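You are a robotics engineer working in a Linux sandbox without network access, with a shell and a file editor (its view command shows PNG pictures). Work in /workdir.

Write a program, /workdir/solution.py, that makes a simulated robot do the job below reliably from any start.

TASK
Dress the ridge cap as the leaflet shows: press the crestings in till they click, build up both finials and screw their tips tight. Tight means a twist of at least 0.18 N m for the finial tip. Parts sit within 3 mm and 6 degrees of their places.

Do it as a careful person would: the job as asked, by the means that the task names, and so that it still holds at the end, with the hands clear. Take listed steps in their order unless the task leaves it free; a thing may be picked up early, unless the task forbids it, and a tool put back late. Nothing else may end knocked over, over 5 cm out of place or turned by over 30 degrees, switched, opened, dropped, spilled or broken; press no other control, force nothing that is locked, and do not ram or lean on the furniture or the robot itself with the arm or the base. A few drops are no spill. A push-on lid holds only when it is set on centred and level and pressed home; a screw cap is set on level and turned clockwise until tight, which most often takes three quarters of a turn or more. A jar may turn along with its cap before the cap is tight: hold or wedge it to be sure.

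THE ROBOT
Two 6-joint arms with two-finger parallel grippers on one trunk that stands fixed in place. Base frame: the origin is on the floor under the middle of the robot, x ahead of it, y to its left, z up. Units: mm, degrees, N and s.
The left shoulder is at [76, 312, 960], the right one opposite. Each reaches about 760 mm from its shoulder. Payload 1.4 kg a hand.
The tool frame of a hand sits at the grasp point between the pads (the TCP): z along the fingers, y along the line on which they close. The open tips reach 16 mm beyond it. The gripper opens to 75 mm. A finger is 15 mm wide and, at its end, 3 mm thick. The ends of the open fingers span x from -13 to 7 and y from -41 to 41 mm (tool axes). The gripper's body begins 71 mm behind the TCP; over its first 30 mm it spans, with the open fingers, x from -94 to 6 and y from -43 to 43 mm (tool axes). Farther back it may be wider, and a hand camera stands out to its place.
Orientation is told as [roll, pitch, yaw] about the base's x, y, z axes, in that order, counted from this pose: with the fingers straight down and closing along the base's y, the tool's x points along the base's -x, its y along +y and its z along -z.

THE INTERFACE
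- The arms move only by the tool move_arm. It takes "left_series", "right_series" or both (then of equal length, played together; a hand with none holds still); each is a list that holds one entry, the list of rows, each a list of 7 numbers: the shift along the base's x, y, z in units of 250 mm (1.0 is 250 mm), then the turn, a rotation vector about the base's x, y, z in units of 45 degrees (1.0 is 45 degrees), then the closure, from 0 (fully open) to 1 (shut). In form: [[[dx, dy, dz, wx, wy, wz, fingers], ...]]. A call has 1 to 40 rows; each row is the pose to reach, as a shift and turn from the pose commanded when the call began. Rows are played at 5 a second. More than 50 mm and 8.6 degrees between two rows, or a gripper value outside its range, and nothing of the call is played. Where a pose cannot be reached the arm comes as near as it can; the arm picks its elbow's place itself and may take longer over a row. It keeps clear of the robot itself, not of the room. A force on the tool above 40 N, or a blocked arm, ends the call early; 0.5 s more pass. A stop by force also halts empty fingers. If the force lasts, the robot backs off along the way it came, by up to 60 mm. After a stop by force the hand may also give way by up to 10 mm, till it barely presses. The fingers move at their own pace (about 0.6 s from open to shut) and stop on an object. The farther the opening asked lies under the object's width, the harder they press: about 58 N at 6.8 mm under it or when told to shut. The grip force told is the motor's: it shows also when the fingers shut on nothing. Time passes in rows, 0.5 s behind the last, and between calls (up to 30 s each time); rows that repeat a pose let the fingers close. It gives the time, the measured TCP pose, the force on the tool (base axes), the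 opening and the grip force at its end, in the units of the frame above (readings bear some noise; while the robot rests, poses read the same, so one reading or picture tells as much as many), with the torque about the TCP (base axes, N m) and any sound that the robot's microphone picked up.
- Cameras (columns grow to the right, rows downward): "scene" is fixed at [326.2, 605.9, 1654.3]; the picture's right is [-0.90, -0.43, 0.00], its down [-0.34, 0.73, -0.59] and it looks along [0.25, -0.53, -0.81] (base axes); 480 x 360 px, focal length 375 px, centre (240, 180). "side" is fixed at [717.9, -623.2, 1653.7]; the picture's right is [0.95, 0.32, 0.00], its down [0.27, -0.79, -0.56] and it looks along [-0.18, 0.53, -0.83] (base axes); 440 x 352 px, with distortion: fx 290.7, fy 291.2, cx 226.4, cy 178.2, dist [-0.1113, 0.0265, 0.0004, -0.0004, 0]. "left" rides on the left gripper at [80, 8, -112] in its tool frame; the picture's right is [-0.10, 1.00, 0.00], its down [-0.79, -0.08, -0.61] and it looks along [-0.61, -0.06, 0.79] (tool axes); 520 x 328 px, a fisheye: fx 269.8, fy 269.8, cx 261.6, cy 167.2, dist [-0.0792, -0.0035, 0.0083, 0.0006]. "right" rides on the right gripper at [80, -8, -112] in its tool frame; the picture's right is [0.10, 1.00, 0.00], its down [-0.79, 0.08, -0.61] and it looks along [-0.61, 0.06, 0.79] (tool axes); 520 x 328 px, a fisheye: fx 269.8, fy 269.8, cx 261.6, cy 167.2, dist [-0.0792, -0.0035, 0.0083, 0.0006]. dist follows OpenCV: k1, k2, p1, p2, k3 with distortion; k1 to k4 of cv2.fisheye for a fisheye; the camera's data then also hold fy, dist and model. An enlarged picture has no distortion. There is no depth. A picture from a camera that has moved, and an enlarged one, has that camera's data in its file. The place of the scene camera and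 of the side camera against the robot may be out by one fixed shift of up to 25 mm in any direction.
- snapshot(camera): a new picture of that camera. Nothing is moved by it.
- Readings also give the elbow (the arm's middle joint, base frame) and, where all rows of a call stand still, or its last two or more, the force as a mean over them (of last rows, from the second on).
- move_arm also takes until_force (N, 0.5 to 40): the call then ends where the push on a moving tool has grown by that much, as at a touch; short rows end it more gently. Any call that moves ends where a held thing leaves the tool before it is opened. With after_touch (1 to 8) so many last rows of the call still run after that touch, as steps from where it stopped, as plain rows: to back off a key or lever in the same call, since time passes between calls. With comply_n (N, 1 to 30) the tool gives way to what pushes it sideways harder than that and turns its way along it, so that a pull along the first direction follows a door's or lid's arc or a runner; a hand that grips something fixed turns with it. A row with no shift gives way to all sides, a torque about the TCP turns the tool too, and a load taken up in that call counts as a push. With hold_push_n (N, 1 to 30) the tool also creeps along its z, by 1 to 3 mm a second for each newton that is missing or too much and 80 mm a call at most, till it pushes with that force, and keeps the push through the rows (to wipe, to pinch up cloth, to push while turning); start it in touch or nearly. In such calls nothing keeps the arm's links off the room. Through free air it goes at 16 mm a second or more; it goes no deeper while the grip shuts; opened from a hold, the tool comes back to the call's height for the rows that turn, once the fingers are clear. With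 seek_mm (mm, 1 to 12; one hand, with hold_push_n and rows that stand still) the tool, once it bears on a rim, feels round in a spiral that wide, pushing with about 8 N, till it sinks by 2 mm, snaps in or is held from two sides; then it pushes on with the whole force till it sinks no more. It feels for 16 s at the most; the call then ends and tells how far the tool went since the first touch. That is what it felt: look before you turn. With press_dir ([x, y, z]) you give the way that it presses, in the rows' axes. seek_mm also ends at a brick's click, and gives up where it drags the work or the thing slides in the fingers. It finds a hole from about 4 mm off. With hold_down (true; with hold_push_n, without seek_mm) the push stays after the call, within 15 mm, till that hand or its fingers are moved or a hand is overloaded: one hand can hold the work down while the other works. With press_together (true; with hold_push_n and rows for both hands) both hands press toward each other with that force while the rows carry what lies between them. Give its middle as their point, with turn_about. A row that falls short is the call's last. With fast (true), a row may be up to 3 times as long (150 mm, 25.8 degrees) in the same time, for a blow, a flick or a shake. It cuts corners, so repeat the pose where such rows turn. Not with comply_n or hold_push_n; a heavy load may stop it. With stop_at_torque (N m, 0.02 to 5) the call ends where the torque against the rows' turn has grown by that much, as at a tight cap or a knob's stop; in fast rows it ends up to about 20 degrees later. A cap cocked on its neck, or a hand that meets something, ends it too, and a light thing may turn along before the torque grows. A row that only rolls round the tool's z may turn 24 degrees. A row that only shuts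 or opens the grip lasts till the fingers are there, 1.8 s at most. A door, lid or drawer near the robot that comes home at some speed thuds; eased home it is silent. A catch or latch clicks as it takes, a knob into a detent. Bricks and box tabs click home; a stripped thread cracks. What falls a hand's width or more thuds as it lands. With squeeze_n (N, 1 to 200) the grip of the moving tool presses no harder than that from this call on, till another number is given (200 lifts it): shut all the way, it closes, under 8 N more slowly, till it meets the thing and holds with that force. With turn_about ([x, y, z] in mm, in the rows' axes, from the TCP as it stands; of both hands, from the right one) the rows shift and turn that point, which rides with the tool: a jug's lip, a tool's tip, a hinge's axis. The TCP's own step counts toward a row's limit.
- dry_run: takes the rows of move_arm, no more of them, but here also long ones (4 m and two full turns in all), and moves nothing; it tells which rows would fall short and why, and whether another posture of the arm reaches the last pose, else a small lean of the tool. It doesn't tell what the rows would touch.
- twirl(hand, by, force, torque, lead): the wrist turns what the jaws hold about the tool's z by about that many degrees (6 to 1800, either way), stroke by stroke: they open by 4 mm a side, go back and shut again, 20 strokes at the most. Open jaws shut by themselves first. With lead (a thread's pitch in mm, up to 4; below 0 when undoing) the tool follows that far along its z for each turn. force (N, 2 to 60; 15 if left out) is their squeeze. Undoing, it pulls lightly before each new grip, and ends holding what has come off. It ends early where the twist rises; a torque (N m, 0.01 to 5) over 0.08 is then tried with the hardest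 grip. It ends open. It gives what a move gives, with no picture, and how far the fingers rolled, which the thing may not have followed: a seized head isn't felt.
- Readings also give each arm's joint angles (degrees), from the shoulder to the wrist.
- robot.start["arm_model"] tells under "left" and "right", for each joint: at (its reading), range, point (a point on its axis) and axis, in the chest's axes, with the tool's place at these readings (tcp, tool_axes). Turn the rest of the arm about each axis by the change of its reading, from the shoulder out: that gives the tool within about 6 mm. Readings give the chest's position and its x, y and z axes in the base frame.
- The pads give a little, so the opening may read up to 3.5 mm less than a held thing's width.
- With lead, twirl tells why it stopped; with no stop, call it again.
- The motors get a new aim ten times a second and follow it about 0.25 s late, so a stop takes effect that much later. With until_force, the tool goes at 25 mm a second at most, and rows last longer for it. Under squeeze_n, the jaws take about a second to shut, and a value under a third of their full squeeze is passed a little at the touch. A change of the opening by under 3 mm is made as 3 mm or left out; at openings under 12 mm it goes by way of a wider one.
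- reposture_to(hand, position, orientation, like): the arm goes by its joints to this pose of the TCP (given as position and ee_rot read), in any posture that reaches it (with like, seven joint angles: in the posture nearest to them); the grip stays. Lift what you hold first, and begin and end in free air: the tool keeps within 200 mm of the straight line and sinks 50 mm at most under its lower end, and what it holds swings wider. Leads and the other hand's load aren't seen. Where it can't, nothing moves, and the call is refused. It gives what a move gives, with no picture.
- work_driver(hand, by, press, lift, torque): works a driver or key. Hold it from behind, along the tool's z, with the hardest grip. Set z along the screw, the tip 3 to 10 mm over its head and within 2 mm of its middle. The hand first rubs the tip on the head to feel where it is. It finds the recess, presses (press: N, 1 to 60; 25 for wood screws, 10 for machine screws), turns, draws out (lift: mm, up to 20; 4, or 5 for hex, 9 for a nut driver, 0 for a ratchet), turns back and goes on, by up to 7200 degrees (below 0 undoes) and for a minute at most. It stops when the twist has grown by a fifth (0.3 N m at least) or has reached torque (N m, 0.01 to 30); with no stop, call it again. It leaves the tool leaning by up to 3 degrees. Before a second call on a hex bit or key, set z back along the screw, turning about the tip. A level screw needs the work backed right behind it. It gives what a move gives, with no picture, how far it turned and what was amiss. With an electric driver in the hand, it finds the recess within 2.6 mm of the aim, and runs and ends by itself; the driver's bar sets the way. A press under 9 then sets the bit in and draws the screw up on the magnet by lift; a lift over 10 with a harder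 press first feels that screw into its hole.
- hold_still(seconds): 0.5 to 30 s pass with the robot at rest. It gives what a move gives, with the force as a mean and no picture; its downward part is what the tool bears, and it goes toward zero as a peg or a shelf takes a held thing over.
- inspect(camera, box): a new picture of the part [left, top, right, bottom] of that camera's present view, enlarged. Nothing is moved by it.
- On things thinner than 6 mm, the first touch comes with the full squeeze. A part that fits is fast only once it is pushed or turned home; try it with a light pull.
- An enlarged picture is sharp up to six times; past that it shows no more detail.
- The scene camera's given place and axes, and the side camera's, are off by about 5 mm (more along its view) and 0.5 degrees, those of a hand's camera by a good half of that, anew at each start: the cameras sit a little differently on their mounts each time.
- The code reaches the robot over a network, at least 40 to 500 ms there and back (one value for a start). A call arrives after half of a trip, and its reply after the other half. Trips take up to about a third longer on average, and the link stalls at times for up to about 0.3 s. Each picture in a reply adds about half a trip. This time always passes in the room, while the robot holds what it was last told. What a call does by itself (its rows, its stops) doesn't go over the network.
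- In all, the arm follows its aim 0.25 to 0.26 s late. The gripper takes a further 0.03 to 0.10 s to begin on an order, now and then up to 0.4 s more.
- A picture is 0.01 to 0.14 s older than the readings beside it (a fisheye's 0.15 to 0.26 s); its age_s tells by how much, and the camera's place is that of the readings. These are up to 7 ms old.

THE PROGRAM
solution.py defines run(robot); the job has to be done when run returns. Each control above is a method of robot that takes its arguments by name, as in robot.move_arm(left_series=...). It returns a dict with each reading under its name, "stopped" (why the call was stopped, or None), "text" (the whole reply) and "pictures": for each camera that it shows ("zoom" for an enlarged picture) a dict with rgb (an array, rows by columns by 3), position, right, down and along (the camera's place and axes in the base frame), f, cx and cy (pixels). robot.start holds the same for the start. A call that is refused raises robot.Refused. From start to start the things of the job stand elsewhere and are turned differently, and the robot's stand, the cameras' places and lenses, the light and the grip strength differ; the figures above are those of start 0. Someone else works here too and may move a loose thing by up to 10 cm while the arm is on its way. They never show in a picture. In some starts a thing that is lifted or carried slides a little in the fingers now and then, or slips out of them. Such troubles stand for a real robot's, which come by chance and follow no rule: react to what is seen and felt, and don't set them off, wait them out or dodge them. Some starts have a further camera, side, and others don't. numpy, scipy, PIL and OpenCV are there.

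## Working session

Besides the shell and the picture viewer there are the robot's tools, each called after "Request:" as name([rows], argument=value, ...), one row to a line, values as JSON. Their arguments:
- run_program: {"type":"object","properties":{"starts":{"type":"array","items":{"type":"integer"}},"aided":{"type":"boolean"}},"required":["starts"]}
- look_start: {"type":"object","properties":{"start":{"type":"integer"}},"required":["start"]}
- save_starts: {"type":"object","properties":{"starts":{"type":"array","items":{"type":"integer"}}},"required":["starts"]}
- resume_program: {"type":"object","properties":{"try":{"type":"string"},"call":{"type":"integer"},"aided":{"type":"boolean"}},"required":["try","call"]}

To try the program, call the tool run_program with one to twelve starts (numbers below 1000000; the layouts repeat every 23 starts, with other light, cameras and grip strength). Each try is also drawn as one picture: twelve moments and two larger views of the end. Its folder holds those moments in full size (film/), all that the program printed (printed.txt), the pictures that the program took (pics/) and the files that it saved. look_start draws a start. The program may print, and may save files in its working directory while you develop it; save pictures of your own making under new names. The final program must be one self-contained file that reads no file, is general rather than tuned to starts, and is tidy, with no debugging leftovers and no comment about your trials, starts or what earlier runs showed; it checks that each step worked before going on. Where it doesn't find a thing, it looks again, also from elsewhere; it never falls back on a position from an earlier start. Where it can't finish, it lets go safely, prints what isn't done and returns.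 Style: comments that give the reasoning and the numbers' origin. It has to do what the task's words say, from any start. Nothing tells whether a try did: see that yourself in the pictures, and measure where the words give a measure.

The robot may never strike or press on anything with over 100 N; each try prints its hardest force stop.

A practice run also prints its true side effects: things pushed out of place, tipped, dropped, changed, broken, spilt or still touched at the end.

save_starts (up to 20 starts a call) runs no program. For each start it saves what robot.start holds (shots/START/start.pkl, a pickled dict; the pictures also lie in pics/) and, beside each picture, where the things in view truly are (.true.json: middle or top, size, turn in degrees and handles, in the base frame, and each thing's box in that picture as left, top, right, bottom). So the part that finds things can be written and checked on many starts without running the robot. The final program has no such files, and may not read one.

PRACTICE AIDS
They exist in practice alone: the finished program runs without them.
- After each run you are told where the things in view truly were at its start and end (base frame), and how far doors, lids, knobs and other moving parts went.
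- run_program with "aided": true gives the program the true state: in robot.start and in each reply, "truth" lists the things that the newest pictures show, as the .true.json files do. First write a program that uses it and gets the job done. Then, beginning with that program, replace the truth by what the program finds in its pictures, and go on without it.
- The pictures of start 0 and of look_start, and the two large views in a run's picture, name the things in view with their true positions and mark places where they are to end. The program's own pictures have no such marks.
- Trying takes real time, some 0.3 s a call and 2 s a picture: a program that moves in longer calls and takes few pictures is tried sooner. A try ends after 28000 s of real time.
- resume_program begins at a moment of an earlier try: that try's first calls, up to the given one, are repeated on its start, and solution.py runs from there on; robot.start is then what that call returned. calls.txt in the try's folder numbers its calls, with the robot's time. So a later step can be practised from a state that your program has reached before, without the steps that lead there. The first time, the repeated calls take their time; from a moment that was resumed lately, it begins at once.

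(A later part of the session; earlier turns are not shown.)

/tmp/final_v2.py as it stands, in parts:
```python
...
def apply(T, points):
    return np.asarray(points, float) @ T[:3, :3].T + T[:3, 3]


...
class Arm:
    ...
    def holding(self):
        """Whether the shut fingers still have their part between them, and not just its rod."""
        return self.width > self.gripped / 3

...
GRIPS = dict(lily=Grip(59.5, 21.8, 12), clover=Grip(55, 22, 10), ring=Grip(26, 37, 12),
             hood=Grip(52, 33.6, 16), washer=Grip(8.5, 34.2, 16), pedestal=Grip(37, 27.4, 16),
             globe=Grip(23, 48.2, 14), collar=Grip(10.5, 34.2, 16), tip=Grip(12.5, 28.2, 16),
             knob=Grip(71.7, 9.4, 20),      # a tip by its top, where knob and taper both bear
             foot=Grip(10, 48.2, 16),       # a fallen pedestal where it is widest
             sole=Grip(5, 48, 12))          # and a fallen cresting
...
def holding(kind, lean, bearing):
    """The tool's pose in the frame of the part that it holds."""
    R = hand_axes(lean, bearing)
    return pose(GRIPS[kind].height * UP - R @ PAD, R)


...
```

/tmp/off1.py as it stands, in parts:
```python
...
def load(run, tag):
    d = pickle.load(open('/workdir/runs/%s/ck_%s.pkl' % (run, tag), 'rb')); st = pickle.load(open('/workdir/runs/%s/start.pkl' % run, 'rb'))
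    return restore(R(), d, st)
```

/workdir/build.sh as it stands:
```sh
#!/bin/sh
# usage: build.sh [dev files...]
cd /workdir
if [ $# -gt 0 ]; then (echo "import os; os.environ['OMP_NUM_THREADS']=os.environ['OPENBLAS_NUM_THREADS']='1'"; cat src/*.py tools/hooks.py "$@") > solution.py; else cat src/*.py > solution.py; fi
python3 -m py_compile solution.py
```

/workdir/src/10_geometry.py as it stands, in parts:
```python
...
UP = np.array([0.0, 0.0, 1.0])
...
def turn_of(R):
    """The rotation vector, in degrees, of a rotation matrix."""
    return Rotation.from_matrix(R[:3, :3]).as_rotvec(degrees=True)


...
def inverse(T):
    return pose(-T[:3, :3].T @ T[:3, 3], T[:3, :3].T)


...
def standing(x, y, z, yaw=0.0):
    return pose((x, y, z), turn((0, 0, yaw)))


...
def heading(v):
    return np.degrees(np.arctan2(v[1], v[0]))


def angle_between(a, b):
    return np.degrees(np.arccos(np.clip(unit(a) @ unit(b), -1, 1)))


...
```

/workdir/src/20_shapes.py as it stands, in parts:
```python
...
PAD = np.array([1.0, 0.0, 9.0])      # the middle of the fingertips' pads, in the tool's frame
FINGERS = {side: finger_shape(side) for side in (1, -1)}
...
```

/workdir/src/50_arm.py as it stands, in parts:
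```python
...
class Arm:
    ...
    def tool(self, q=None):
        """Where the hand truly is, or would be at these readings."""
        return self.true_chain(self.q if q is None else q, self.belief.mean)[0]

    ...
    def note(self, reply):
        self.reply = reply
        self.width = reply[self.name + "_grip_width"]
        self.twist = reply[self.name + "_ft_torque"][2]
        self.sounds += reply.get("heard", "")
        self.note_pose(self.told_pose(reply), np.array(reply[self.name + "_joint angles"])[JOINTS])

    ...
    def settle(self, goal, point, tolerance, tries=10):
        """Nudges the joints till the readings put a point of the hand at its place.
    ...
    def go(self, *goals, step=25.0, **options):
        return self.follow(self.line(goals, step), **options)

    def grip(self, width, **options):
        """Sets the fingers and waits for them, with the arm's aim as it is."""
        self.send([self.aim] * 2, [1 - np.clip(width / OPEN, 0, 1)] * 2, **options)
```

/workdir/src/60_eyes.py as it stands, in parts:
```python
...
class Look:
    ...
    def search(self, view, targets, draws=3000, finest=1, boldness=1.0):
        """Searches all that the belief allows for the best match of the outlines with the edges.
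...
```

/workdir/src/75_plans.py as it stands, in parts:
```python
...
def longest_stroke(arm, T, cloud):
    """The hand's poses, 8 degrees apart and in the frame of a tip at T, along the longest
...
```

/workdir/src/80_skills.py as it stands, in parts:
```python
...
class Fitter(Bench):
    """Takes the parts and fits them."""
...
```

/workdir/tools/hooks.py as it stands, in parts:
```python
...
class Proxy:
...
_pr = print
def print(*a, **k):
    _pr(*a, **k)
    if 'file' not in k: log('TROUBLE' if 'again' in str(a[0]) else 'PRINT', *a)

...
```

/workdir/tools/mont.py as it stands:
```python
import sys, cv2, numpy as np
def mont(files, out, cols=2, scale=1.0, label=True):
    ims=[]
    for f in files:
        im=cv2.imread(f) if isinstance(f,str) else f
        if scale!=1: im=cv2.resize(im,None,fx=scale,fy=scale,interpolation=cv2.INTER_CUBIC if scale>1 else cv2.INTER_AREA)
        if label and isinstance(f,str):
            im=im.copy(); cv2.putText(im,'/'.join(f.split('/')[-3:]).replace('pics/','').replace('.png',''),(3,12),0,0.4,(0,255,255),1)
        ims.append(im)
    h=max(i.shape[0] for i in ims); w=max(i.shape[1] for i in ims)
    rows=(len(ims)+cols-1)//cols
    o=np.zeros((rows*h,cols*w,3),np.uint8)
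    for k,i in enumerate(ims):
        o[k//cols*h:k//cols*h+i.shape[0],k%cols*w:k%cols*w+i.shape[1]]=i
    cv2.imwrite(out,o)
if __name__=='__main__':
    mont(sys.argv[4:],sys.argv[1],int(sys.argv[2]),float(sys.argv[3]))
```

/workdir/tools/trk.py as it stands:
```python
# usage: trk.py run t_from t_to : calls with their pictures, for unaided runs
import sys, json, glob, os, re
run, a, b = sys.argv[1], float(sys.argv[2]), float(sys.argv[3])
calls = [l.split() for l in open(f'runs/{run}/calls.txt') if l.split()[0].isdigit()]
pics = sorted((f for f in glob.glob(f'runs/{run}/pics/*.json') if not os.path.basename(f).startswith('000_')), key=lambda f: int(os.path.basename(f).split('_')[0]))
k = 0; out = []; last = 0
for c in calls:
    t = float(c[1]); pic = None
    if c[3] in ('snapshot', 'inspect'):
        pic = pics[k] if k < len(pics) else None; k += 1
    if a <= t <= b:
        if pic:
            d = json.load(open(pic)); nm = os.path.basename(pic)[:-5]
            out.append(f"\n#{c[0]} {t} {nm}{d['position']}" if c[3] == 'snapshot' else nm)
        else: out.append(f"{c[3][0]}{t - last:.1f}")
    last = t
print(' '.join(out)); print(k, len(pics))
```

View /tmp/a.png

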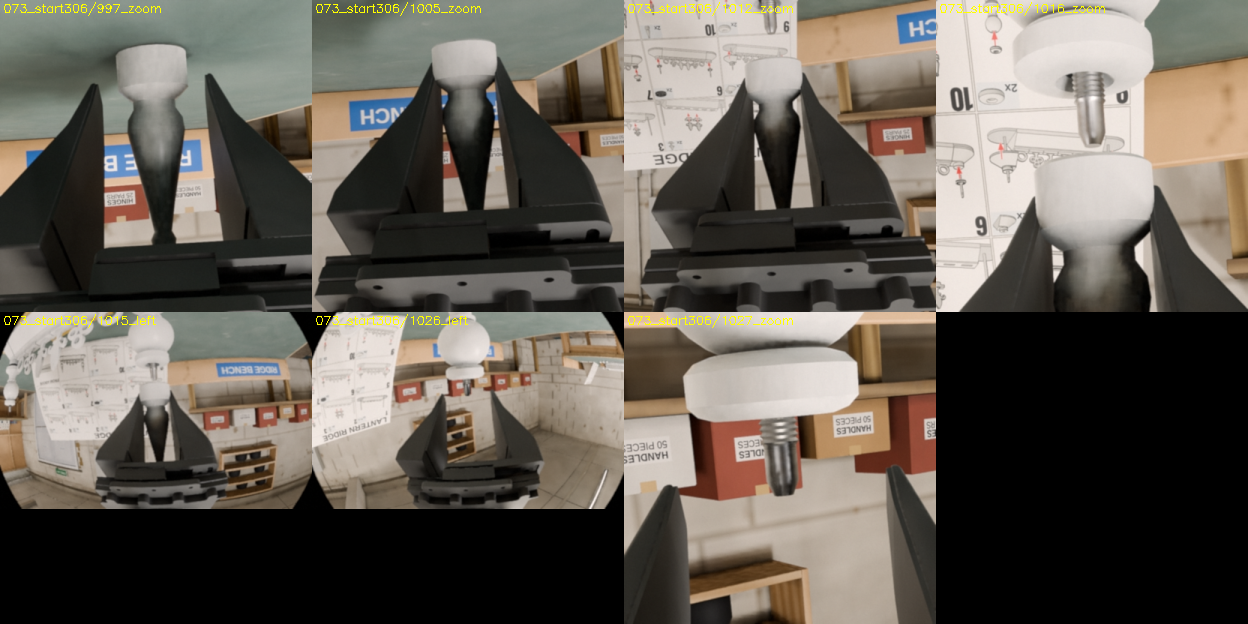

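```bash
cd /workdir && cat > solution.py <<'E'
import numpy as np
def run(robot):
    s = robot.start
    print({k: s[k] for k in s if k.startswith('left') or k == 't'})
    r = robot.snapshot(camera='left')
    print([d for d in r.get('truth', []) if 'tip' in d['name']])
    robot.inspect(camera='left', box=[190, 30, 330, 170])
    r = robot.snapshot(camera='scene')
    print([d for d in r.get('truth', []) if 'tip' in d['name']])
E
grep -n "THREAD\|ROD_TOP\|PITCH\|tip" src/20_shapes.py src/10_geometry.py; for s in 302 304 308 310 311; do python3 - <<E
import subprocess,json,glob,os
run='073_start$s'
out=subprocess.run(['python3','tools/trk.py',run,'0','9999'],capture_output=True,text=True).stdout.split('\n')
import re
for i,l in enumerate(out[:-1]):
    m=re.search(r'\[(.*?)\]',l); m2=re.search(r'\[(.*?)\]',out[i+1])
    if m and m2:
        p=eval(m.group(1)); q=eval(m2.group(1))
        if 940<p[2]<975 and 870<q[2]<925 and abs(p[1]-q[1])>50 and q[0]>500: print(run,l[:140])
E
done
```

```text
src/20_shapes.py:10:ROD_TOP = 177.6
src/20_shapes.py:12:SLOT_PITCH = 50.0
src/20_shapes.py:13:THREAD = 7.0         # how far over its seat a tip rests on the end of its rod
src/20_shapes.py:14:PITCH = 1.25         # of that thread
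src/20_shapes.py:17:HEIGHT = dict(hood=54, washer=8, pedestal=36, globe=44, collar=12, tip=79, lily=80, clover=62,
src/20_shapes.py:20:FINIAL = ("hood", "washer", "pedestal", "globe", "collar", "tip")      # from the bottom up
src/20_shapes.py:22:LYING = dict(pedestal=111, tip=98.6, lily=93, clover=94, ring=94)
src/20_shapes.py:24:STEADY = dict(pedestal=55, tip=25)
src/20_shapes.py:70:    rod = lathe([(3.7, 6), (3.7, 166.7), (3.3, 166.9), (3.3, 174.3), (1.9, ROD_TOP)], 16)
src/20_shapes.py:72:    for x in (np.arange(6) - 2.5) * SLOT_PITCH:
src/20_shapes.py:85:    tip=[lathe([(14.1, 0), (14.1, 14.9), (8.6, 19.9), (11.9, 30.4), (3.6, 70.2), (4.7, 73.2), (4.7, 76.9),
src/20_shapes.py:114:PAD = np.array([1.0, 0.0, 9.0])      # the middle of the fingertips' pads, in the tool's frame
073_start302 #930 1088.7 989_left[529.0, 156.4, 962.3] 990_zoom m2.0 m1.1 m1.0 m1.0 m1.2 m1.2 m3.5 m1.0 
073_start302 #1126 1428.8 1191_right[526.9, -234.9, 957.9] 1192_zoom m1.9 m1.2 m1.0 m1.0 m0.9 m1.2 m3.6 m0.9 
073_start304 #887 1067.7 945_left[524.6, 146.3, 961.5] 946_zoom m2.1 m1.2 m1.0 m1.0 m1.2 m3.5 m1.0 
073_start304 #1086 1408.7 1149_right[536.2, -262.6, 953.3] 1150_zoom m2.1 m1.0 m1.0 m1.0 m1.2 m3.4 m1.0 
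073_start308 #955 1355.2 1018_left[531.8, 154.9, 964.9] 1019_zoom m2.6 m1.4 m1.1 m1.2 m1.4 m3.5 m1.2 
073_start308 #1142 1722.4 1209_right[534.0, -259.4, 953.5] 1210_zoom m2.4 m1.2 m1.2 m1.1 m1.2 m1.2 m1.3 m3.5 m1.2 
073_start310 #904 1092.0 962_left[530.7, 165.7, 954.2] 963_zoom m2.4 m1.2 m1.0 m1.2 m1.2 m3.7 m1.0 
073_start310 #1118 1447.1 1181_right[531.4, -239.1, 957.0] 1182_zoom m2.3 m1.0 m1.0 m1.0 m1.2 m3.4 m1.0 
073_start311 #933 1100.3 993_left[531.4, 160.6, 951.2] 994_zoom m2.0 m0.9 m1.2 m0.9 m1.0 m1.2 m3.6 m0.9 
073_start311 #1124 1434.0 1189_right[527.3, -236.4, 963.3] 1190_zoom m1.9 m1.2 m0.9 m1.2 m1.2 m3.5 m1.0 
```

Request:
resume_program(try="073_start306", call=963, aided=true)

```text
start 306: the program ran to its end; ended at 1149 s after 3 calls; force stops 0; side effects: ridge tip0 is still touched; picture: runs/074_start306/film.png
truly, at the start (base frame, mm): end hood middle [758.0, 357.0, 767.0], turned 107.0 degrees; weather washer middle [477.0, 251.0, 744.0], turned 68.0 degrees; finial pedestal middle [564.0, 263.0, 758.0], turned 67.0 degrees; finial globe middle [640.0, 278.0, 762.0], turned 74.0 degrees; finial collar middle [501.0, 348.0, 746.0], turned 66.0 degrees; end hood middle [681.0, -483.0, 767.0], turned -98.0 degrees; weather washer middle [537.0, -438.0, 744.0], turned -95.0 degrees; finial pedestal middle [468.0, -448.0, 758.0], turned -91.0 degrees; finial globe middle [630.0, -383.0, 762.0], turned -87.0 degrees; finial collar middle [578.0, -253.0, 746.0], turned -90.0 degrees; lily cresting middle [471.0, 70.0, 793.0], turned -80.0 degrees; clover cresting middle [483.0, -1.0, 783.0], turned -80.0 degrees; ring cresting middle [459.0, 141.0, 774.0], turned -80.0 degrees; finial tip middle [603.0, 425.0, 779.0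], turned -103.0 degrees; lily cresting middle [512.0, -233.0, 793.0], turned -93.0 degrees; clover cresting middle [520.0, -89.0, 783.0], turned -93.0 degrees
truly, at the end (base frame, mm): end hood middle [669.0, 143.0, 775.0], turned 90.0 degrees; weather washer middle [669.0, 128.0, 806.0], turned 74.0 degrees; finial pedestal middle [670.0, 127.0, 828.0], turned 48.0 degrees; finial globe middle [669.0, 128.0, 868.0], turned 54.0 degrees; finial collar middle [669.0, 127.0, 896.0], turned 47.0 degrees; end hood middle [669.0, -244.0, 775.0], turned -90.0 degrees; weather washer middle [669.0, -229.0, 806.0], turned -63.0 degrees; finial pedestal middle [669.0, -228.0, 828.0], turned -50.0 degrees; finial globe middle [670.0, -228.0, 868.0], turned -87.0 degrees; finial collar middle [671.0, -228.0, 896.0], turned -88.0 degrees; lily cresting middle [670.0, -25.0, 825.0], turned -90.0 degrees; clover cresting middle [670.0, 25.0, 816.0], turned -90.0 degrees; ring cresting middle [669.0, 75.0, 806.0], turned -89.0 degrees; finial tip middle [669.0, 128.0, 949.0], turned -123.0 degrees; lily cresting middle [670.0, -75.0, 825.0], turned -90.0 degrees; clover cresting middle [670.0, -125.0, 816.0], turned -90.0 degrees
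{'t': 1148.2, 'left_position': [664.1, 125.8, 944.5], 'left_ee_rot': [-2.6, -54.1, -7.4], 'left_contact_force': [-1.3, 0.0, -3.9], 'left_ft_torque': [-0.01, -0.08, 0.02], 'left_grip_width': 25.2, 'left_grasp_force': 58.3, 'left_joint angles': [17.1, 45.8, 0.0, 63.2, 17.1, 95.3, 5.7], 'left_elbow': [260.0, 239.0, 1144.0], "left joints allow a turn about the tool's z of": [120.0, -110.0]}
[{'name': 'finial tip', 'centre': [669.0, 128.0, 949.0], 'size': [28.0, 28.0, 79.0], 'yaw': -123.0, 'tilt': 0, 'foot_top_z': [909.0, 988.0]}]
[{'name': 'finial tip', 'centre': [669.0, 128.0, 949.0], 'size': [28.0, 28.0, 79.0], 'yaw': -123.0, 'tilt': 0, 'foot_top_z': [909.0, 988.0]}]
```

Request:
resume_program(try="073_start306", call=964, aided=true)

```text
start 306: the program ran to its end; ended at 1150 s after 3 calls; force stops 0; side effects: none; picture: runs/075_start306/film.png
truly, at the start (base frame, mm): end hood middle [758.0, 357.0, 767.0], turned 107.0 degrees; weather washer middle [477.0, 251.0, 744.0], turned 68.0 degrees; finial pedestal middle [564.0, 263.0, 758.0], turned 67.0 degrees; finial globe middle [640.0, 278.0, 762.0], turned 74.0 degrees; finial collar middle [501.0, 348.0, 746.0], turned 66.0 degrees; end hood middle [681.0, -483.0, 767.0], turned -98.0 degrees; weather washer middle [537.0, -438.0, 744.0], turned -95.0 degrees; finial pedestal middle [468.0, -448.0, 758.0], turned -91.0 degrees; finial globe middle [630.0, -383.0, 762.0], turned -87.0 degrees; finial collar middle [578.0, -253.0, 746.0], turned -90.0 degrees; lily cresting middle [471.0, 70.0, 793.0], turned -80.0 degrees; clover cresting middle [483.0, -1.0, 783.0], turned -80.0 degrees; ring cresting middle [459.0, 141.0, 774.0], turned -80.0 degrees; finial tip middle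 [603.0, 425.0, 779.0], turned -103.0 degrees; lily cresting middle [512.0, -233.0, 793.0], turned -93.0 degrees; clover cresting middle [520.0, -89.0, 783.0], turned -93.0 degrees
truly, at the end (base frame, mm): end hood middle [669.0, 143.0, 775.0], turned 90.0 degrees; weather washer middle [669.0, 128.0, 806.0], turned 74.0 degrees; finial pedestal middle [670.0, 127.0, 828.0], turned 48.0 degrees; finial globe middle [669.0, 128.0, 868.0], turned 54.0 degrees; finial collar middle [669.0, 127.0, 896.0], turned 47.0 degrees; end hood middle [669.0, -244.0, 775.0], turned -90.0 degrees; weather washer middle [669.0, -229.0, 806.0], turned -63.0 degrees; finial pedestal middle [669.0, -228.0, 828.0], turned -50.0 degrees; finial globe middle [670.0, -228.0, 868.0], turned -87.0 degrees; finial collar middle [671.0, -228.0, 896.0], turned -88.0 degrees; lily cresting middle [670.0, -25.0, 825.0], turned -90.0 degrees; clover cresting middle [670.0, 25.0, 816.0], turned -90.0 degrees; ring cresting middle [669.0, 75.0, 806.0], turned -89.0 degrees; finial tip middle [670.0, 128.0, 949.0], turned -125.0 degrees; lily cresting middle [670.0, -75.0, 825.0], turned -90.0 degrees; clover cresting middle [670.0, -125.0, 816.0], turned -90.0 degrees
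{'t': 1149.5, 'left_position': [664.4, 126.3, 944.7], 'left_ee_rot': [-2.6, -54.1, -7.3], 'left_contact_force': [-1.1, -0.5, -0.6], 'left_mean force': [-0.58, -0.06, -0.22], 'left_ft_torque': [0.03, 0.01, 0.01], 'left_grip_width': 44.1, 'left_grasp_force': 0.0, 'left_joint angles': [17.0, 45.8, 0.0, 63.2, 17.0, 95.2, 5.7], 'left_elbow': [259.9, 239.0, 1144.1], "left joints allow a turn about the tool's z of": [120.0, -110.0]}
[{'name': 'finial tip', 'centre': [670.0, 128.0, 949.0], 'size': [28.0, 28.0, 79.0], 'yaw': -125.0, 'tilt': 0, 'foot_top_z': [909.0, 988.0]}]
[{'name': 'finial tip', 'centre': [670.0, 128.0, 949.0], 'size': [28.0, 28.0, 79.0], 'yaw': -125.0, 'tilt': 0, 'foot_top_z': [909.0, 988.0]}]
```

```bash
cd /workdir; ls runs/074_start306/pics runs/075_start306/pics
```

```text
runs/074_start306/pics:
1024_left.json
1024_left.png
1025_zoom.json
1025_zoom.png
1026_scene.json
1026_scene.png

runs/075_start306/pics:
1026_left.json
1026_left.png
1027_zoom.json
1027_zoom.png
1028_scene.json
1028_scene.png
```

```bash
cd /workdir && cat tools/hooks.py | head -60; python3 tools/trk.py 073_start301 640 800 | cut -c1-150 | tail -42
```

```text
# ---- development hooks
import pickle, time, os, traceback, copy
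np.set_printoptions(precision=2, suppress=True, linewidth=200)
DEV = dict(n=0, t0=time.time(), truth=[], looks=[], moves=[], t=0)
_lf = open('log.txt', 'w')
def log(*a):
    print('[%d %.0fs]' % (DEV['n'], time.time() - DEV['t0']), *a, file=_lf, flush=True)
class Proxy:
    def __init__(s, r): s._r = r; s.start = r.start; s.Refused = r.Refused; DEV['truth0'] = r.start.get('truth')
    def __getattr__(s, name):
        f = getattr(s._r, name)
        def g(**k):
            r = f(**k); DEV['n'] += 1
            if r.get('truth'): DEV['truth'] = r['truth']
            for p in r.get('pictures', {}).values(): p['n'] = DEV['n']
            if name not in ('snapshot', 'inspect'):
                extra = {a: b for a, b in r.items() if not a.startswith(('left_', 'right_', 'chest', 'left joints', 'right joints')) and a not in ('t', 'text', 'stopped', 'pictures', 'truth', 'stops so far')}
                if extra: log('EXTRA', extra)
            return r
        return g
_vi = View.__init__
def _v(self, p): _vi(self, p); self.n = p.get('n', 0); self.pic = {k: v for k, v in p.items() if k != 'rgb'}
View.__init__ = _v
def nm(t): return t.kind if isinstance(t, Thing) else 'f%d' % t
def overlay(look, view, targets, tag=''):
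    im = view.rgb[..., ::-1].copy(); k = 2 if view.fisheye is not None else 1
    im = cv2.resize(im, None, fx=k, fy=k, interpolation=cv2.INTER_CUBIC)
    for v, t, o, _ in look.outlines([view], targets, look.belief.mean):
        off, st = view.edge_offsets(o.at, o.normals, o.sign, 3)
        for p, a, b in zip(o.at, off, st):
            cv2.circle(im, tuple(np.round(((p + .5) * k - .5) * 8).astype(int)), 8, (0, 200, 0) if abs(a) < 1.5 and b > 1 else (0, 0, 255), -1, cv2.LINE_AA, 3)
    cv2.imwrite('o%04d%s.jpg' % (view.n, tag), im)
_acc = Look.accept
def _a(self, views, targets, mean, *a, **k):
    arm = self.arm
    rec = dict(arm=arm.name, q=arm.q, way=arm.way, width=arm.width, mean0=self.belief.mean.copy(), mean1=mean.copy(), views=[(v.n, v.pic) for v in views],
               things=[(t.kind, t.slot, t.guess if not t.fitted_to else t.fitted_to.at() @ t.guess, t.holder and t.holder.name, t in targets) for t in self.things], told_mount=arm.told_mount, sig0=np.sqrt(np.diag(self.belief.cov)))
    before = arm.tool(); r = _acc(self, views, targets, mean, *a, **k); after = arm.tool()
    rec.update(mean=self.belief.mean.copy(), tool=after, quality={nm(t): self.quality[t] for t in targets}); DEV['looks'].append(rec)
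    log('  fit', arm.name[0], [v.n for v in views], 'd', after[:3, 3] - before[:3, 3], turn_of(after @ inverse(before)),
        ' '.join('%s:%.2f/%d' % (nm(t), self.quality[t], self.seen[t]) for t in targets if self.seen[t]))
    for v in views: overlay(self, v, targets)
    return r
Look.accept = _a
def truth_of(t, truth=None):
    T = t.at() if t.holder is None else t.holder.tool() @ t.at(); best = None
    for d in truth or DEV['truth']:
        if t.kind in d['name'].replace('cresting', ''):
            lo, hi = t.shape.corners.min(0), t.shape.corners.max(0)
            if t.kind in CRESTINGS: lo[2] = -TENON
            e = apply(T, (lo + hi) / 2) - d['centre']
            if best is None or np.linalg.norm(e) < np.linalg.norm(best[0]): best = e, d
    return best
def report(b, truth=None):
    for t in b.things:
        T = t.at(); r = truth_of(t, truth)
        log('   ', t.kind, T[:3, 3], 'yaw %.1f' % heading(T[:3, 0]), '' if r is None or np.linalg.norm(r[0]) > 60 else ('err', r[0], r[1]['yaw']))
    for a in b.arms:
        m = b.belief.mean; log(a.name, 'off', m[a.offset], 'sag', m[a.sag], 'play', m[a.play], 'base', m[a.base], 'mount', m[a.mount], 'lead', a.lead, a.droop)
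m2.0 m1.2 m1.2 m1.2 m1.2 
#482 645.5 531_left[546.6, 89.3, 815.4] 532_zoom m1.4 m1.2 m1.2 m1.2 m1.2 
#489 652.7 538_left[547.2, 88.9, 815.5] 539_zoom m1.9 m1.2 m1.2 m1.2 m1.2 
#496 660.4 545_left[547.3, 88.8, 816.0] 546_zoom m1.5 m1.2 m1.2 m1.2 m1.2 
#503 667.6 553_left[547.3, 88.7, 815.9] 554_zoom m1.4 m1.2 m1.2 m1.2 m1.6 m1.6 m1.5 m1.2 m1.3 m2.9 m1.2 
#516 684.9 566_left[501.5, 69.8, 795.1] 567_zoom m3.4 m1.1 m1.3 
#521 691.6 571_left[354.6, 172.7, 1085.4] 572_zoom m4.5 m1.2 m9.3 m1.2 m1.2 
#528 710.0 579_right[611.6, -402.2, 817.8] 580_zoom m2.4 m1.2 
#532 714.5 583_right[611.2, -399.9, 795.6] 584_zoom m1.3 m1.3 m1.2 
#537 719.2 588_right[609.4, -396.4, 795.1] 589_zoom m1.4 m1.3 m1.2 m1.2 m1.2 m1.4 m2.2 m1.2 
#547 731.3 598_right[604.3, -396.5, 820.3] 599_zoom m3.2 m2.3 m1.3 m1.2 
#553 740.3 604_right[525.6, -252.6, 987.0] 605_zoom m1.8 m1.2 
#557 744.2 608_right[525.5, -254.2, 972.1] 609_zoom m1.9 m1.2 m1.2 m1.3 m1.2 
#564 751.9 616_right[525.6, -253.1, 965.8] 617_zoom m1.9 m1.2 m1.2 
#569 757.2 621_right[528.2, -251.5, 969.5] 622_zoom m2.7 m3.9 m1.2 
#574 766.0 626_right[527.6, -251.5, 845.3] 627_zoom m1.8 m1.6 m1.6 m1.3 m1.4 m2.8 m1.2 
#583 778.6 635_right[478.8, -259.5, 840.2] 636_zoom m4.5 m1.2
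285 285
```

```bash
cd /workdir && python3 tools/trk.py 073_start301 780 960 | cut -c1-150 | head -24
```

```text
m4.5 m1.2 m21.5 m1.2 m1.2 
#590 809.2 643_left[334.3, 272.5, 822.8] 644_zoom m1.8 m1.2 
#594 813.3 647_left[333.7, 271.4, 804.4] 648_zoom m1.4 m1.2 
#598 817.0 651_left[329.6, 272.2, 805.4] 652_zoom m1.4 m1.2 m1.2 m1.2 m1.3 m1.2 m1.2 m1.2 m1.2 m1.2 m1.2 
#611 831.6 665_left[330.6, 271.6, 802.7] 666_zoom m1.4 m1.2 m1.2 m1.2 m1.2 m1.2 m1.2 m1.2 m1.2 m1.2 m1.2 
#624 846.0 678_left[330.8, 271.8, 803.1] 679_zoom m1.5 m1.1 m1.3 m1.1 m1.3 m1.1 m1.2 m1.3 m1.1 m1.2 r1.1 m1.4 m4.1 m1.1 m19.4 m1.1 m1.3 
#643 888.5 698_left[327.7, 272.6, 821.1] 699_zoom m1.8 m1.2 
#647 892.6 702_left[330.4, 272.5, 805.4] 703_zoom m1.4 m1.2 
#651 896.3 706_left[330.2, 272.6, 805.0] 707_zoom m1.4 m1.2 m1.2 m1.2 m1.2 m1.2 m1.3 m1.1 m1.2 m1.3 m1.1 
#664 910.8 719_left[330.4, 272.1, 802.5] 720_zoom m1.4 m1.2 m1.2 m1.2 m1.2 m1.2 m1.2 m1.2 m1.2 m1.2 m1.2 
#677 925.3 732_left[330.5, 272.5, 802.7] 733_zoom m1.4 m1.2 m1.2 m1.1 m1.3 m1.2 m1.1 m1.3 m1.2 m1.2 r1.1 m1.5 m3.0 m1.2 m1.2 
#694 946.5 750_left[350.7, 172.6, 1084.3] 751_zoom 752_zoom 
#697 956.3 753_left[350.7, 172.6, 1084.2]
285 285
```

```bash
cd /workdir && P=runs/073_start301/pics; python3 tools/mont.py /tmp/a.png 4 0.6 $P/644_zoom.png $P/648_zoom.png $P/652_zoom.png $P/666_zoom.png  $P/679_zoom.png $P/678_left.png; python3 - <<'E'
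import json,numpy as np
from scipy.spatial.transform import Rotation as R
for n in (643,647,651,665,678,702,706,719,732):
    d=json.load(open(f'/workdir/runs/073_start301/pics/{n}_left.json'))
    C=np.array([d['right'],d['down'],d['along']]).T
    M=np.array([[-0.10, 1.00, 0.00],[-0.79, -0.08, -0.61],[-0.61, -0.06, 0.79]]).T
    T=C@np.linalg.inv(M); p=np.array(d['position'])-T@np.array([80,8,-112])
    print(n,p.round(1),'lean',np.degrees(np.arccos(-T[2,2]/np.linalg.norm(T[:,2]))).round(1),'bearing',np.degrees(np.arctan2(T[1,2],T[0,2])).round(1))
E
```

```text
643 [458.2 251.  766.2] lean 30.4 bearing -4.6
647 [457.8 248.8 748.6] lean 30.8 bearing -5.6
651 [452.3 249.8 746.5] lean 29.3 bearing -5.5
665 [453.4 248.9 744.2] lean 29.5 bearing -5.8
678 [453.4 248.9 744.2] lean 29.3 bearing -5.9
702 [453.4 249.6 747.4] lean 29.7 bearing -5.9
706 [453.  249.6 746.7] lean 29.6 bearing -6.0
719 [453.2 248.9 744.1] lean 29.6 bearing -6.0
732 [453.2 249.5 744.2] lean 29.5 bearing -6.1
```

View /tmp/a.png

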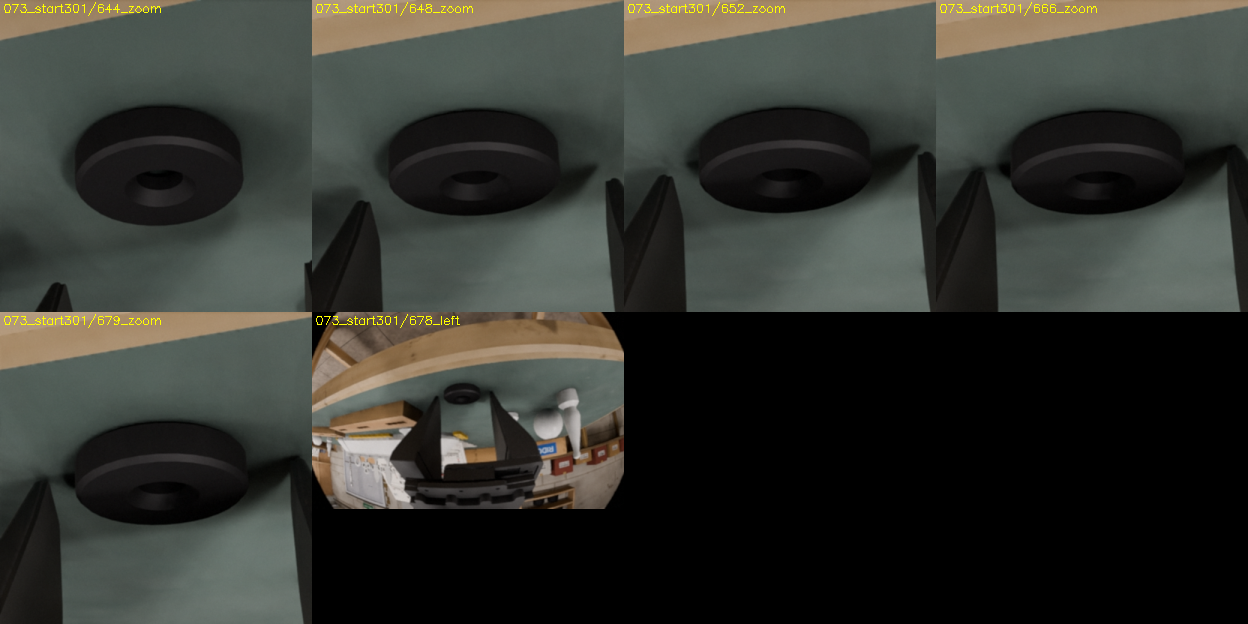

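```bash
cd /workdir && cp /tmp/final_v2.py /tmp/sol.py && sed -n '88,118p' src/20_shapes.py && cd /tmp && python3 - <<'E'
from sol import *
for lean in (20,30,35,40,45,50,55,60,65,70):
    T=holding('washer',lean,0)
    print(lean, round(GRIPS['washer'].height-apply(T,FINGERS[1].corners)[:,2].min(),1))
E
cd /workdir; grep -h "PLAN washer\|PLAN collar" runs/069*/log.txt runs/072*/log.txt | awk '{print $4,$8}' | sort | uniq -c | awk '{printf "%s %s:%s; ", $2,$3,$1}'
```

```text
SHAPES["ridge"] = Shape(ridge_pieces(), tone=[0, 1, 0, 0] + 6 * [-1])
# The four bars on the table between which the ridge lies.
CLEATS = Shape([moved(block(*[(-length, length, near, near + 15, z) for z in (0, top)]), standing(0, 0, 0, yaw))
                for length, near, top, first in ((90, 55.6, 12, 0), (35, 232.5, 7, 90))
                for yaw in (first, first + 180)])

# Out of its slot a cresting also shows its tenon, and the fingers' shade can make any part look dark.
TENON_PIECE = block((-12.5, 12.5, -2.5, 2.5, -TENON), (-15, 15, -3.9, 3.9, -10), (-15, 15, -3.9, 3.9, 1))
LIFTED = {kind: Shape(pieces + [TENON_PIECE] * (kind in CRESTINGS), tone=0) for kind, pieces in PIECES.items()}

# A finger's cross-sections in the tool's frame, from its root to its end:
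# z, x of the upper and the lower edge, y of the pad, y of the back at the lower and the upper edge.
FINGER = np.array([(-66, -84.0, 5.2, 2.7, 28.6, 16), (-47, -50.5, 6.8, 2.2, 22.1, 11),
                   (-28, -39.1, 6.9, 1.2, 14.0, 7), (-12, -29.1, 6.6, 0.9, 7.6, 5),
                   (1, -17.4, 6.4, 0.1, 5.4, 3.5), (8, -11.2, 6.6, 0.1, 4.1, 3),
                   (15.5, -4.5, 6.3, 0.1, 2.9, 2)])


def finger_shape(side, margin=0.0):
    rings = np.array([[(upper - margin, pad - margin, z), (lower + margin, pad - margin, z),
                       (lower + margin, back + margin, z), (upper - margin, thin + margin, z)]
                      for z, upper, lower, pad, back, thin in FINGER])
    rings[-1, :, 2] += margin
    return Shape([loft(rings if side > 0 else rings[:, ::-1] * (1, -1, 1))], tone=-1)


PAD = np.array([1.0, 0.0, 9.0])      # the middle of the fingertips' pads, in the tool's frame
FINGERS = {side: finger_shape(side) for side in (1, -1)}
# As screens the fingers are taken a little larger, so that their edges aren't taken for a part's.
FINGER_SCREENS = {side: finger_shape(side, 0.8) for side in (1, -1)}
PALM = Shape([block((-94, 8, -62, 62, -101), (-94, 8, -62, 62, -62))])
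20 7.9
30 8.3
35 8.4
40 8.4
45 8.3
50 8.2
55 8.1
60 7.8
65 7.6
70 7.2
collar 42.5:1; collar 45.0:3; collar 47.5:19; collar 50.0:1; washer 37.5:1; washer 40.0:4; washer 42.5:2; washer 47.5:29; washer 50.0:8; 
```

Request:
save_starts(starts=[306])

```text
shots/306: start.pkl, pics/000_scene.true.json, pics/000_right.true.json, pics/000_left.true.json, pics/000_side.true.json
```

```bash
cd /workdir && sed -n '60,140p' tools/hooks.py | cut -c1-220; cat tools/x1.py | head -30
```

```text
        m = b.belief.mean; log(a.name, 'off', m[a.offset], 'sag', m[a.sag], 'play', m[a.play], 'base', m[a.base], 'mount', m[a.mount], 'lead', a.lead, a.droop)
def dump(b=None):
    pickle.dump(DEV['looks'], open('looks.pkl', 'wb'))
def save(b, tag):
    rs = [a.robot for a in b.arms]; rp = [a.reply for a in b.arms]
    for a in b.arms: a.robot = None; a.reply = {k: v for k, v in a.reply.items() if k != 'pictures'}
    d = dict(belief=(b.belief.mean, b.belief.cov), emptied=b.emptied, n=DEV['n'],
             arms=[{k: v for k, v in vars(a).items() if k not in ('belief', 'robot', 'held', 'other')} for a in b.arms],
             things=[(t.slot[0], {k: v for k, v in vars(t).items() if k not in ('belief', 'holder', 'fitted_to')}, t.holder and t.holder.name or (t.fitted_to and 'ridge')) for t in b.things])
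    pickle.dump(d, open('ck_%s.pkl' % tag, 'wb')); log('CHECKPOINT', tag, DEV['n'])
    for a, r, p in zip(b.arms, rs, rp): a.robot, a.reply = r, p
def restore(robot, d, start):
    keep = robot.start; robot.start = start; b = Fitter(robot); robot.start = keep
    b.belief.mean, b.belief.cov = d['belief']; b.emptied = d['emptied']; DEV['n'] = d['n']
    for a, v in zip(b.arms, d['arms']): vars(a).update(v)
    pool = {t.slot[0]: t for t in [b.ridge] + b.spare}
    for s, v, h in d['things']:
        t = pool.pop(s); vars(t).update(v); b.things.append(t)
        if h == 'ridge': t.fitted_to = b.ridge
        if h == 'ridge': t.credit = 1.0
        for a in b.arms:
            if a.name == h: t.holder, a.held = a, t
    b.spare = list(pool.values())
    return b
def resume(robot, run, tag):
    d = pickle.load(open('/workdir/runs/%s/ck_%s.pkl' % (run, tag), 'rb'))
    st = pickle.load(open('/workdir/runs/%s/start.pkl' % run, 'rb')); pickle.dump(st, open('start.pkl', 'wb')); return restore(Proxy(robot), d, st)
def begin(robot):
    pickle.dump(dict(robot.start), open('start.pkl', 'wb')); return Bench(Proxy(robot))
def begin(robot):
    pickle.dump(dict(robot.start), open('start.pkl', 'wb')); return Fitter(Proxy(robot))
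_set = Arm.settle
def _s(self, goal, point, tol, *a, **k):
    n = DEV['n']; m0 = self.off_by(goal, point, np.ones(6))[0]; r = _set(self, goal, point, tol, *a, **k)
    log('  settle', m0, '->', self.off_by(goal, point, np.ones(6))[0], 'tries', DEV['n'] - n, 'J3 %.0f' % self.q[2]); return r
Arm.settle = _s
def state(a, goal=None, tag=''):
    T = a.tool(); s = ''
    if a.held and goal is not None:
        E = inverse(goal) @ T @ a.held.at(); s = 'part %s %s' % (E[:3, 3], turn_of(E))
    log(tag, 'tool', T[:3, 3], s, 'F', a.reply[a.name + '_contact_force'], 'w', a.width, a.squeeze, 'lag', a.aim - a.q)
def trace(cls, name, after=None, before=None):
    f = getattr(cls, name)
    def g(self, *a, **k):
        if before: before(self, *a, **k)
        r = f(self, *a, **k)
        if after: after(self, r, *a, **k)
        return r
    setattr(cls, name, g)
def tru(t):
    r = truth_of(t)
    return '' if r is None or np.linalg.norm(r[0]) > 40 else 'TRUE %s yaw %s tilt %s z %s err %s' % (r[1]['centre'], r[1]['yaw'], r[1].get('tilt'), r[1].get('foot_top_z'), r[0])
def pstate(b, arm, place, tag):
    E = inverse(b.ridge.at() @ place) @ arm.held.in_room()
    log(tag, arm.held.kind, 'off', E[:3, 3], turn_of(E), 'F', arm.reply[arm.name + '_contact_force'], 'w', arm.width, 'J3 %.0f' % arm.q[2], tru(arm.held))
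trace(Fitter, 'take', lambda b, r, p, *a: log('TAKEN', p.part.kind, 'w', p.arm.width, 'in-hand off', (p.put @ p.part.at())[:3, 3], turn_of(p.put @ p.part.at()), tru(p.part)),
      lambda b, p, *a: log('PLAN', p.part.kind, p.arm.name, '%.2f' % p.cost, 'lean %.1f' % angle_between(p.take[:3, 2], -UP), p.part.at()[:3, 3], 'bearing %.0f' % heading((p.part.at() @ p.take)[:3, 2])))
trace(Fitter, 'set_down', lambda b, r, arm, *a, **k: log('SETDOWN', [(t.kind, t.at()[:2, 3].round(), tru(t)) for t in b.loose() if np.linalg.norm(t.at()[:2, 3] - arm.tool()[:2, 3]) < 75]))
trace(Fitter, 'line_up', lambda b, r, arm, place, *a, **k: pstate(b, arm, place, 'LINED'))
for _n in ('enter', 'press', 'lower', 'lower_hood'): trace(Fitter, _n, lambda b, r, arm, place, _n=_n: pstate(b, arm, place, _n.upper()))
def _fitted(b, r, kind, end, *a, **k):
    t = [t for t in b.things if t.kind == kind and t.fitted_to and np.sign(t.guess[0, 3]) == end][0]
    log('FITTED', kind, end, b.belief.mean[t.slot], 'proof %.2f' % DEV['proof'].get(t, -1), tru(t)); save(b, '%s%d' % (kind, end))
trace(Fitter, 'fit', _fitted)
trace(Fitter, 'recover', None, lambda b, arm, *a: arm.name == 'left' and save(b, 'trouble%d' % DEV['n']))
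trace(Bench, 'reorient', lambda b, r, *a: log('REORIENTED', b.ridge.at()[:3, 3]), lambda b, *a: log('REORIENT', b.ridge.at()[:3, 3]))
trace(Fitter, 'confirm', None, None)
trace(Bench, 'survey', lambda b, r: (log('SURVEYED missing', b.missing()), save(b, 'survey')))
trace(Bench, 'identify', lambda b, r, look, px: log('  ident', r and (r.kind, r.at()[:3, 3].round(), '%.2f' % look.quality[r]), look.on_level(px, 25).round()))
trace(Arm, 'sync', lambda a, r: log('  sync', a.name, a.aim_known))
_pr = print
def print(*a, **k):
    _pr(*a, **k)
    if 'file' not in k: log('TROUBLE' if 'again' in str(a[0]) else 'PRINT', *a)

_snd = Arm.send
def _sn(self, aims, closures, **o):
    q0, a0 = self.q.copy(), self.aim.copy(); r = _snd(self, aims, closures, **o)
    import sys; f = sys._getframe(1); L = f.f_locals
    DEV['moves'].append(dict(n=DEV['n'], arm=self.name, by=f.f_code.co_name, q0=q0, a0=a0, aims=np.array(aims), q=self.q.copy(), done=r, held=self.held and self.held.kind, free=L.get('free'), path=np.array(L['path']) if 
        tq=self.weight_torques(self.q), unit=self.yield_under(UP, self.q), F=self.reply[self.name + '_contact_force'], M=self.reply[self.name + '_ft_torque'], t=self.reply['t'], w=self.width, tool=self.tool()))
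```

```bash
cd /workdir && cat > tools/x20.py <<'E'
def run(robot):
    st = pickle.load(open('/workdir/shots/306/start.pkl', 'rb')); now = robot.start
    p = Proxy(robot); p.start = st; b = Fitter(p); arm = b.arms[0]; arm.note(now); arm.closure = 1 - 44.2 / 75
    home = arm.tool(); x, y, z = apply(home, PAD); T = standing(x, y, z - 12.5, 0)
    stroke = [T @ h for h in longest_stroke(arm, T, np.zeros((1, 3)))]
    _pr('stroke', len(stroke), [(round(heading(S[:3, 2])), round(angle_between(S[:3, 2], -UP))) for S in (stroke[0], stroke[-1])])
    def tip():
        r = robot.snapshot(camera='left'); return [(d['centre'], d['yaw'], d['tilt']) for d in r['truth'] if 'tip' in d['name']]
    for step, width in [(15, 60)] * 3 + [(50, 60)] * 2 + [(15, 44.2)] * 2 + [(50, 44.2)] * 4:
        arm.grip(width)
        k = int(np.argmin([np.linalg.norm(turn_of(S @ inverse(arm.tool()))) for S in stroke]))
        arm.go(*stroke[k::-1], step=step); t = tip(); _pr(step, width, t, arm.sounds)
        if not t or t[0][0][2] < 900: break
        arm.grip(60); arm.go(*stroke[:k], home, step=12); arm.settle(home, PAD, (1, 1, 1, 2, 2, 2), 3)
E
./build.sh tools/x20.py
```

```text
(no output)
```

Request:
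resume_program(try="073_start306", call=964, aided=true)

```text
start 306: the program ran to its end; ended at 1325 s after 80 calls; force stops 0; side effects: none; picture: runs/077_start306/film.png
truly, at the start (base frame, mm): end hood middle [758.0, 357.0, 767.0], turned 107.0 degrees; weather washer middle [477.0, 251.0, 744.0], turned 68.0 degrees; finial pedestal middle [564.0, 263.0, 758.0], turned 67.0 degrees; finial globe middle [640.0, 278.0, 762.0], turned 74.0 degrees; finial collar middle [501.0, 348.0, 746.0], turned 66.0 degrees; end hood middle [681.0, -483.0, 767.0], turned -98.0 degrees; weather washer middle [537.0, -438.0, 744.0], turned -95.0 degrees; finial pedestal middle [468.0, -448.0, 758.0], turned -91.0 degrees; finial globe middle [630.0, -383.0, 762.0], turned -87.0 degrees; finial collar middle [578.0, -253.0, 746.0], turned -90.0 degrees; lily cresting middle [471.0, 70.0, 793.0], turned -80.0 degrees; clover cresting middle [483.0, -1.0, 783.0], turned -80.0 degrees; ring cresting middle [459.0, 141.0, 774.0], turned -80.0 degrees; finial tip middle [603.0, 425.0, 779.0], turned -103.0 degrees; lily cresting middle [512.0, -233.0, 793.0], turned -93.0 degrees; clover cresting middle [520.0, -89.0, 783.0], turned -93.0 degrees
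truly, at the end (base frame, mm): end hood middle [669.0, 143.0, 775.0], turned 90.0 degrees; weather washer middle [669.0, 128.0, 806.0], turned 74.0 degrees; finial pedestal middle [670.0, 127.0, 828.0], turned 48.0 degrees; finial globe middle [669.0, 128.0, 868.0], turned 54.0 degrees; finial collar middle [670.0, 127.0, 896.0], turned 49.0 degrees; end hood middle [669.0, -244.0, 775.0], turned -90.0 degrees; finial pedestal middle [669.0, -228.0, 828.0], turned -50.0 degrees; finial globe middle [670.0, -228.0, 868.0], turned -87.0 degrees; finial collar middle [671.0, -228.0, 896.0], turned -88.0 degrees; lily cresting middle [670.0, -25.0, 825.0], turned -90.0 degrees; clover cresting middle [670.0, 25.0, 816.0], turned -90.0 degrees; ring cresting middle [669.0, 75.0, 806.0], turned -89.0 degrees; finial tip middle [698.0, 126.0, 939.0], turned -61.0 degrees; lily cresting middle [670.0, -75.0, 825.0], turned -90.0 degrees; clover cresting middle [670.0, -125.0, 816.0], turned -90.0 degrees; ring cresting middle [670.0, -175.0, 806.0], turned -90.0 degrees
stroke 14 [(36, 70), (-68, 70)]
15 60 [([670.0, 128.0, 949.0], -117.0, 0)] 
15 60 [([670.0, 128.0, 949.0], -117.0, 0)] 
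15 60 [([670.0, 128.0, 949.0], -117.0, 0)] 
50 60 [([670.0, 128.0, 949.0], -117.0, 0)] 
50 60 [([670.0, 128.0, 949.0], -117.0, 0)] 
15 44.2 [([670.0, 128.0, 949.0], -117.0, 0)] 
15 44.2 [([670.0, 128.0, 949.0], -117.0, 0)] 
50 44.2 [([680.0, 117.0, 947.0], -93.0, 24)] 
50 44.2 [([697.0, 124.0, 940.0], -76.0, 46)] 
50 44.2 [([696.0, 123.0, 940.0], -66.0, 45)] 
50 44.2 [([697.0, 125.0, 939.0], -63.0, 47)]
```

```bash
cd /workdir && grep -n reposture runs/073_start300/calls.txt | cut -d: -f2 | tr '\n' ';'; python3 tools/trk.py 073_start300 480 900 | cut -c1-170 | sed 's/m1\.[0-9]/m/g; s/m0\.[0-9]/m/g' | awk 'NR>0' | head -70
```

```text
1 0.8 s reposture_to;33 38.1 s reposture_to;482 550.3 s reposture_to;519 592.7 s reposture_to;531 619.0 s reposture_to;577 680.5 s reposture_to;650 790.5 s reposture_to;656 797.8 s reposture_to;718 882.8 s reposture_to;967 1192.3 s reposture_to;1023 1266.5 s reposture_to;1251 1636.0 s reposture_to;1265 1656.2 s reposture_to;1428 1957.5 s reposture_to;1441 1972.8 s reposture_to;m m 
#415 481.9 458_right[544.9, -461.9, 823.5] 459_zoom m m 
#419 485.0 463_right[543.0, -459.9, 798.5] 464_zoom m m m 
#424 488.6 468_right[543.2, -458.4, 798.9] 469_zoom m m m m2.0 m 
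#431 495.8 475_right[540.9, -457.6, 827.5] 476_zoom m2.8 m m2.6 m m 
#438 504.8 482_right[524.5, -203.0, 997.7] 483_zoom m2.4 m 
#442 508.6 487_right[524.3, -205.2, 973.8] 488_zoom m m m m m 
#449 514.5 494_right[525.6, -218.8, 972.2] 495_zoom m m m m 
#455 519.4 500_right[525.9, -206.4, 972.3] 501_zoom m m m m m 
#462 525.4 507_right[524.4, -218.7, 972.3] 508_zoom m m m m m 
#469 531.5 514_right[525.8, -205.0, 971.4] 515_zoom m2.6 m3.6 m 
#474 539.1 520_right[527.1, -202.6, 846.2] 521_zoom m2.1 m m m m m r0.8 m4.8 m m m 
#487 558.4 533_right[523.6, -203.2, 992.2] 534_zoom m2.1 m 
#491 562.1 537_right[524.0, -208.8, 966.5] 538_zoom m m m m m 
#498 568.0 545_right[526.2, -209.6, 969.2] 546_zoom m m 
#502 571.1 549_right[526.5, -209.5, 970.5] 550_zoom m m 
#506 574.2 553_right[526.4, -209.6, 970.8] 554_zoom m2.5 m3.4 m 
#511 581.5 558_right[526.3, -210.0, 845.1] 559_zoom m2.0 m m m m m r0.9 m5.0 m m2.4 m m 
#525 603.4 573_right[361.4, -147.8, 1078.9] 574_zoom 575_zoom 
#528 612.4 576_right[361.3, -147.7, 1078.8] m4.7 m r0.9 m3.8 m m 
#535 624.9 583_left[356.9, 167.3, 1081.7] 584_zoom 585_zoom 
#538 633.5 586_left[356.7, 167.4, 1081.6] m4.2 m m4.3 m m 
#544 645.0 593_right[527.0, -210.2, 1005.8] 594_zoom m2.3 m 
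#548 648.7 597_right[527.8, -210.1, 980.9] 598_zoom m m 
#552 651.7 601_right[528.2, -207.9, 981.0] 602_zoom m m m m m 
#559 657.7 608_right[528.8, -222.2, 982.2] 609_zoom m m 
#563 660.7 612_right[529.0, -222.2, 982.5] 613_zoom m2.5 m m3.4 m 
#569 669.2 619_right[527.2, -221.8, 854.2] 620_zoom m2.2 m m m m m r0.9 m4.8 m2.2 m2.5 m2.4 m m 
#584 694.6 634_right[578.3, -385.8, 822.2] 635_zoom m6.2 m m m2.0 m 
#591 706.5 642_right[591.2, -343.6, 834.9] 643_zoom m4.8 m m9.5 m m 
#598 724.1 649_right[578.7, -401.8, 816.6] 650_zoom m2.0 m 
#602 727.4 653_right[582.0, -400.3, 796.8] 654_zoom m m m 
#607 730.8 658_right[577.2, -399.5, 793.3] 659_zoom m m m2.0 m 
#613 737.1 664_right[575.5, -398.9, 824.3] 665_zoom m2.7 m2.4 m m m 
#620 745.5 672_right[526.9, -231.1, 992.3] 673_zoom m m 
#624 748.6 676_right[525.8, -231.2, 972.0] 677_zoom m m m m m 
#631 754.7 683_right[528.4, -230.9, 973.2] 684_zoom m2.8 m3.6 m 
#636 762.5 688_right[527.9, -232.5, 847.0] 689_zoom m m m m m m m2.7 m 
#646 774.5 698_right[476.3, -234.5, 835.0] 699_zoom m4.5 m r9.9 m3.6 m m 
#654 796.4 707_left[313.1, 301.9, 793.4] 708_zoom r1.0 m3.0 m m 
#660 802.9 713_left[358.3, 168.5, 1081.4] 714_zoom m5.1 m m11.0 m m 
#667 822.6 720_left[373.0, 293.4, 793.3] 721_zoom m m 
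#671 825.6 724_left[378.6, 292.7, 777.9] 725_zoom m m 
#675 828.2 728_left[375.2, 292.7, 776.3] 729_zoom m m m m m2.0 m 
#683 836.6 737_left[377.4, 292.8, 815.9] 738_zoom m3.0 m2.7 m m 
#689 844.9 743_left[531.5, 163.4, 983.9] 744_zoom m m 
#693 848.3 747_left[532.5, 162.3, 953.6] 748_zoom m m m m m 
#700 853.9 754_left[534.1, 162.2, 957.5] 755_zoom m m m m 
#706 858.5 760_left[533.4, 162.8, 958.4] 761_zoom m2.1 m3.8 m m m2.8 m 
#714 870.9 768_left[489.0, 169.4, 882.8] 769_zoom m5.1 m r5.4 m3.2 m m 
#722 888.3 777_right[418.2, -482.4, 794.0] 778_zoom m m 
#726 891.3 781_right[422.7, -482.3, 779.6] 782_zoom m m m m 
#732 896.1 787_right[421.0, -482.0, 779.8] 788_zoom m m
448 448
```

```bash
cd /workdir && P=runs/073_start300/pics; python3 tools/mont.py /tmp/a.png 4 0.6 $P/469_zoom.png $P/476_zoom.png $P/515_zoom.png $P/521_zoom.png $P/620_zoom.png $P/654_zoom.png $P/665_zoom.png $P/689_zoom.png
```

```text
(no output)
```

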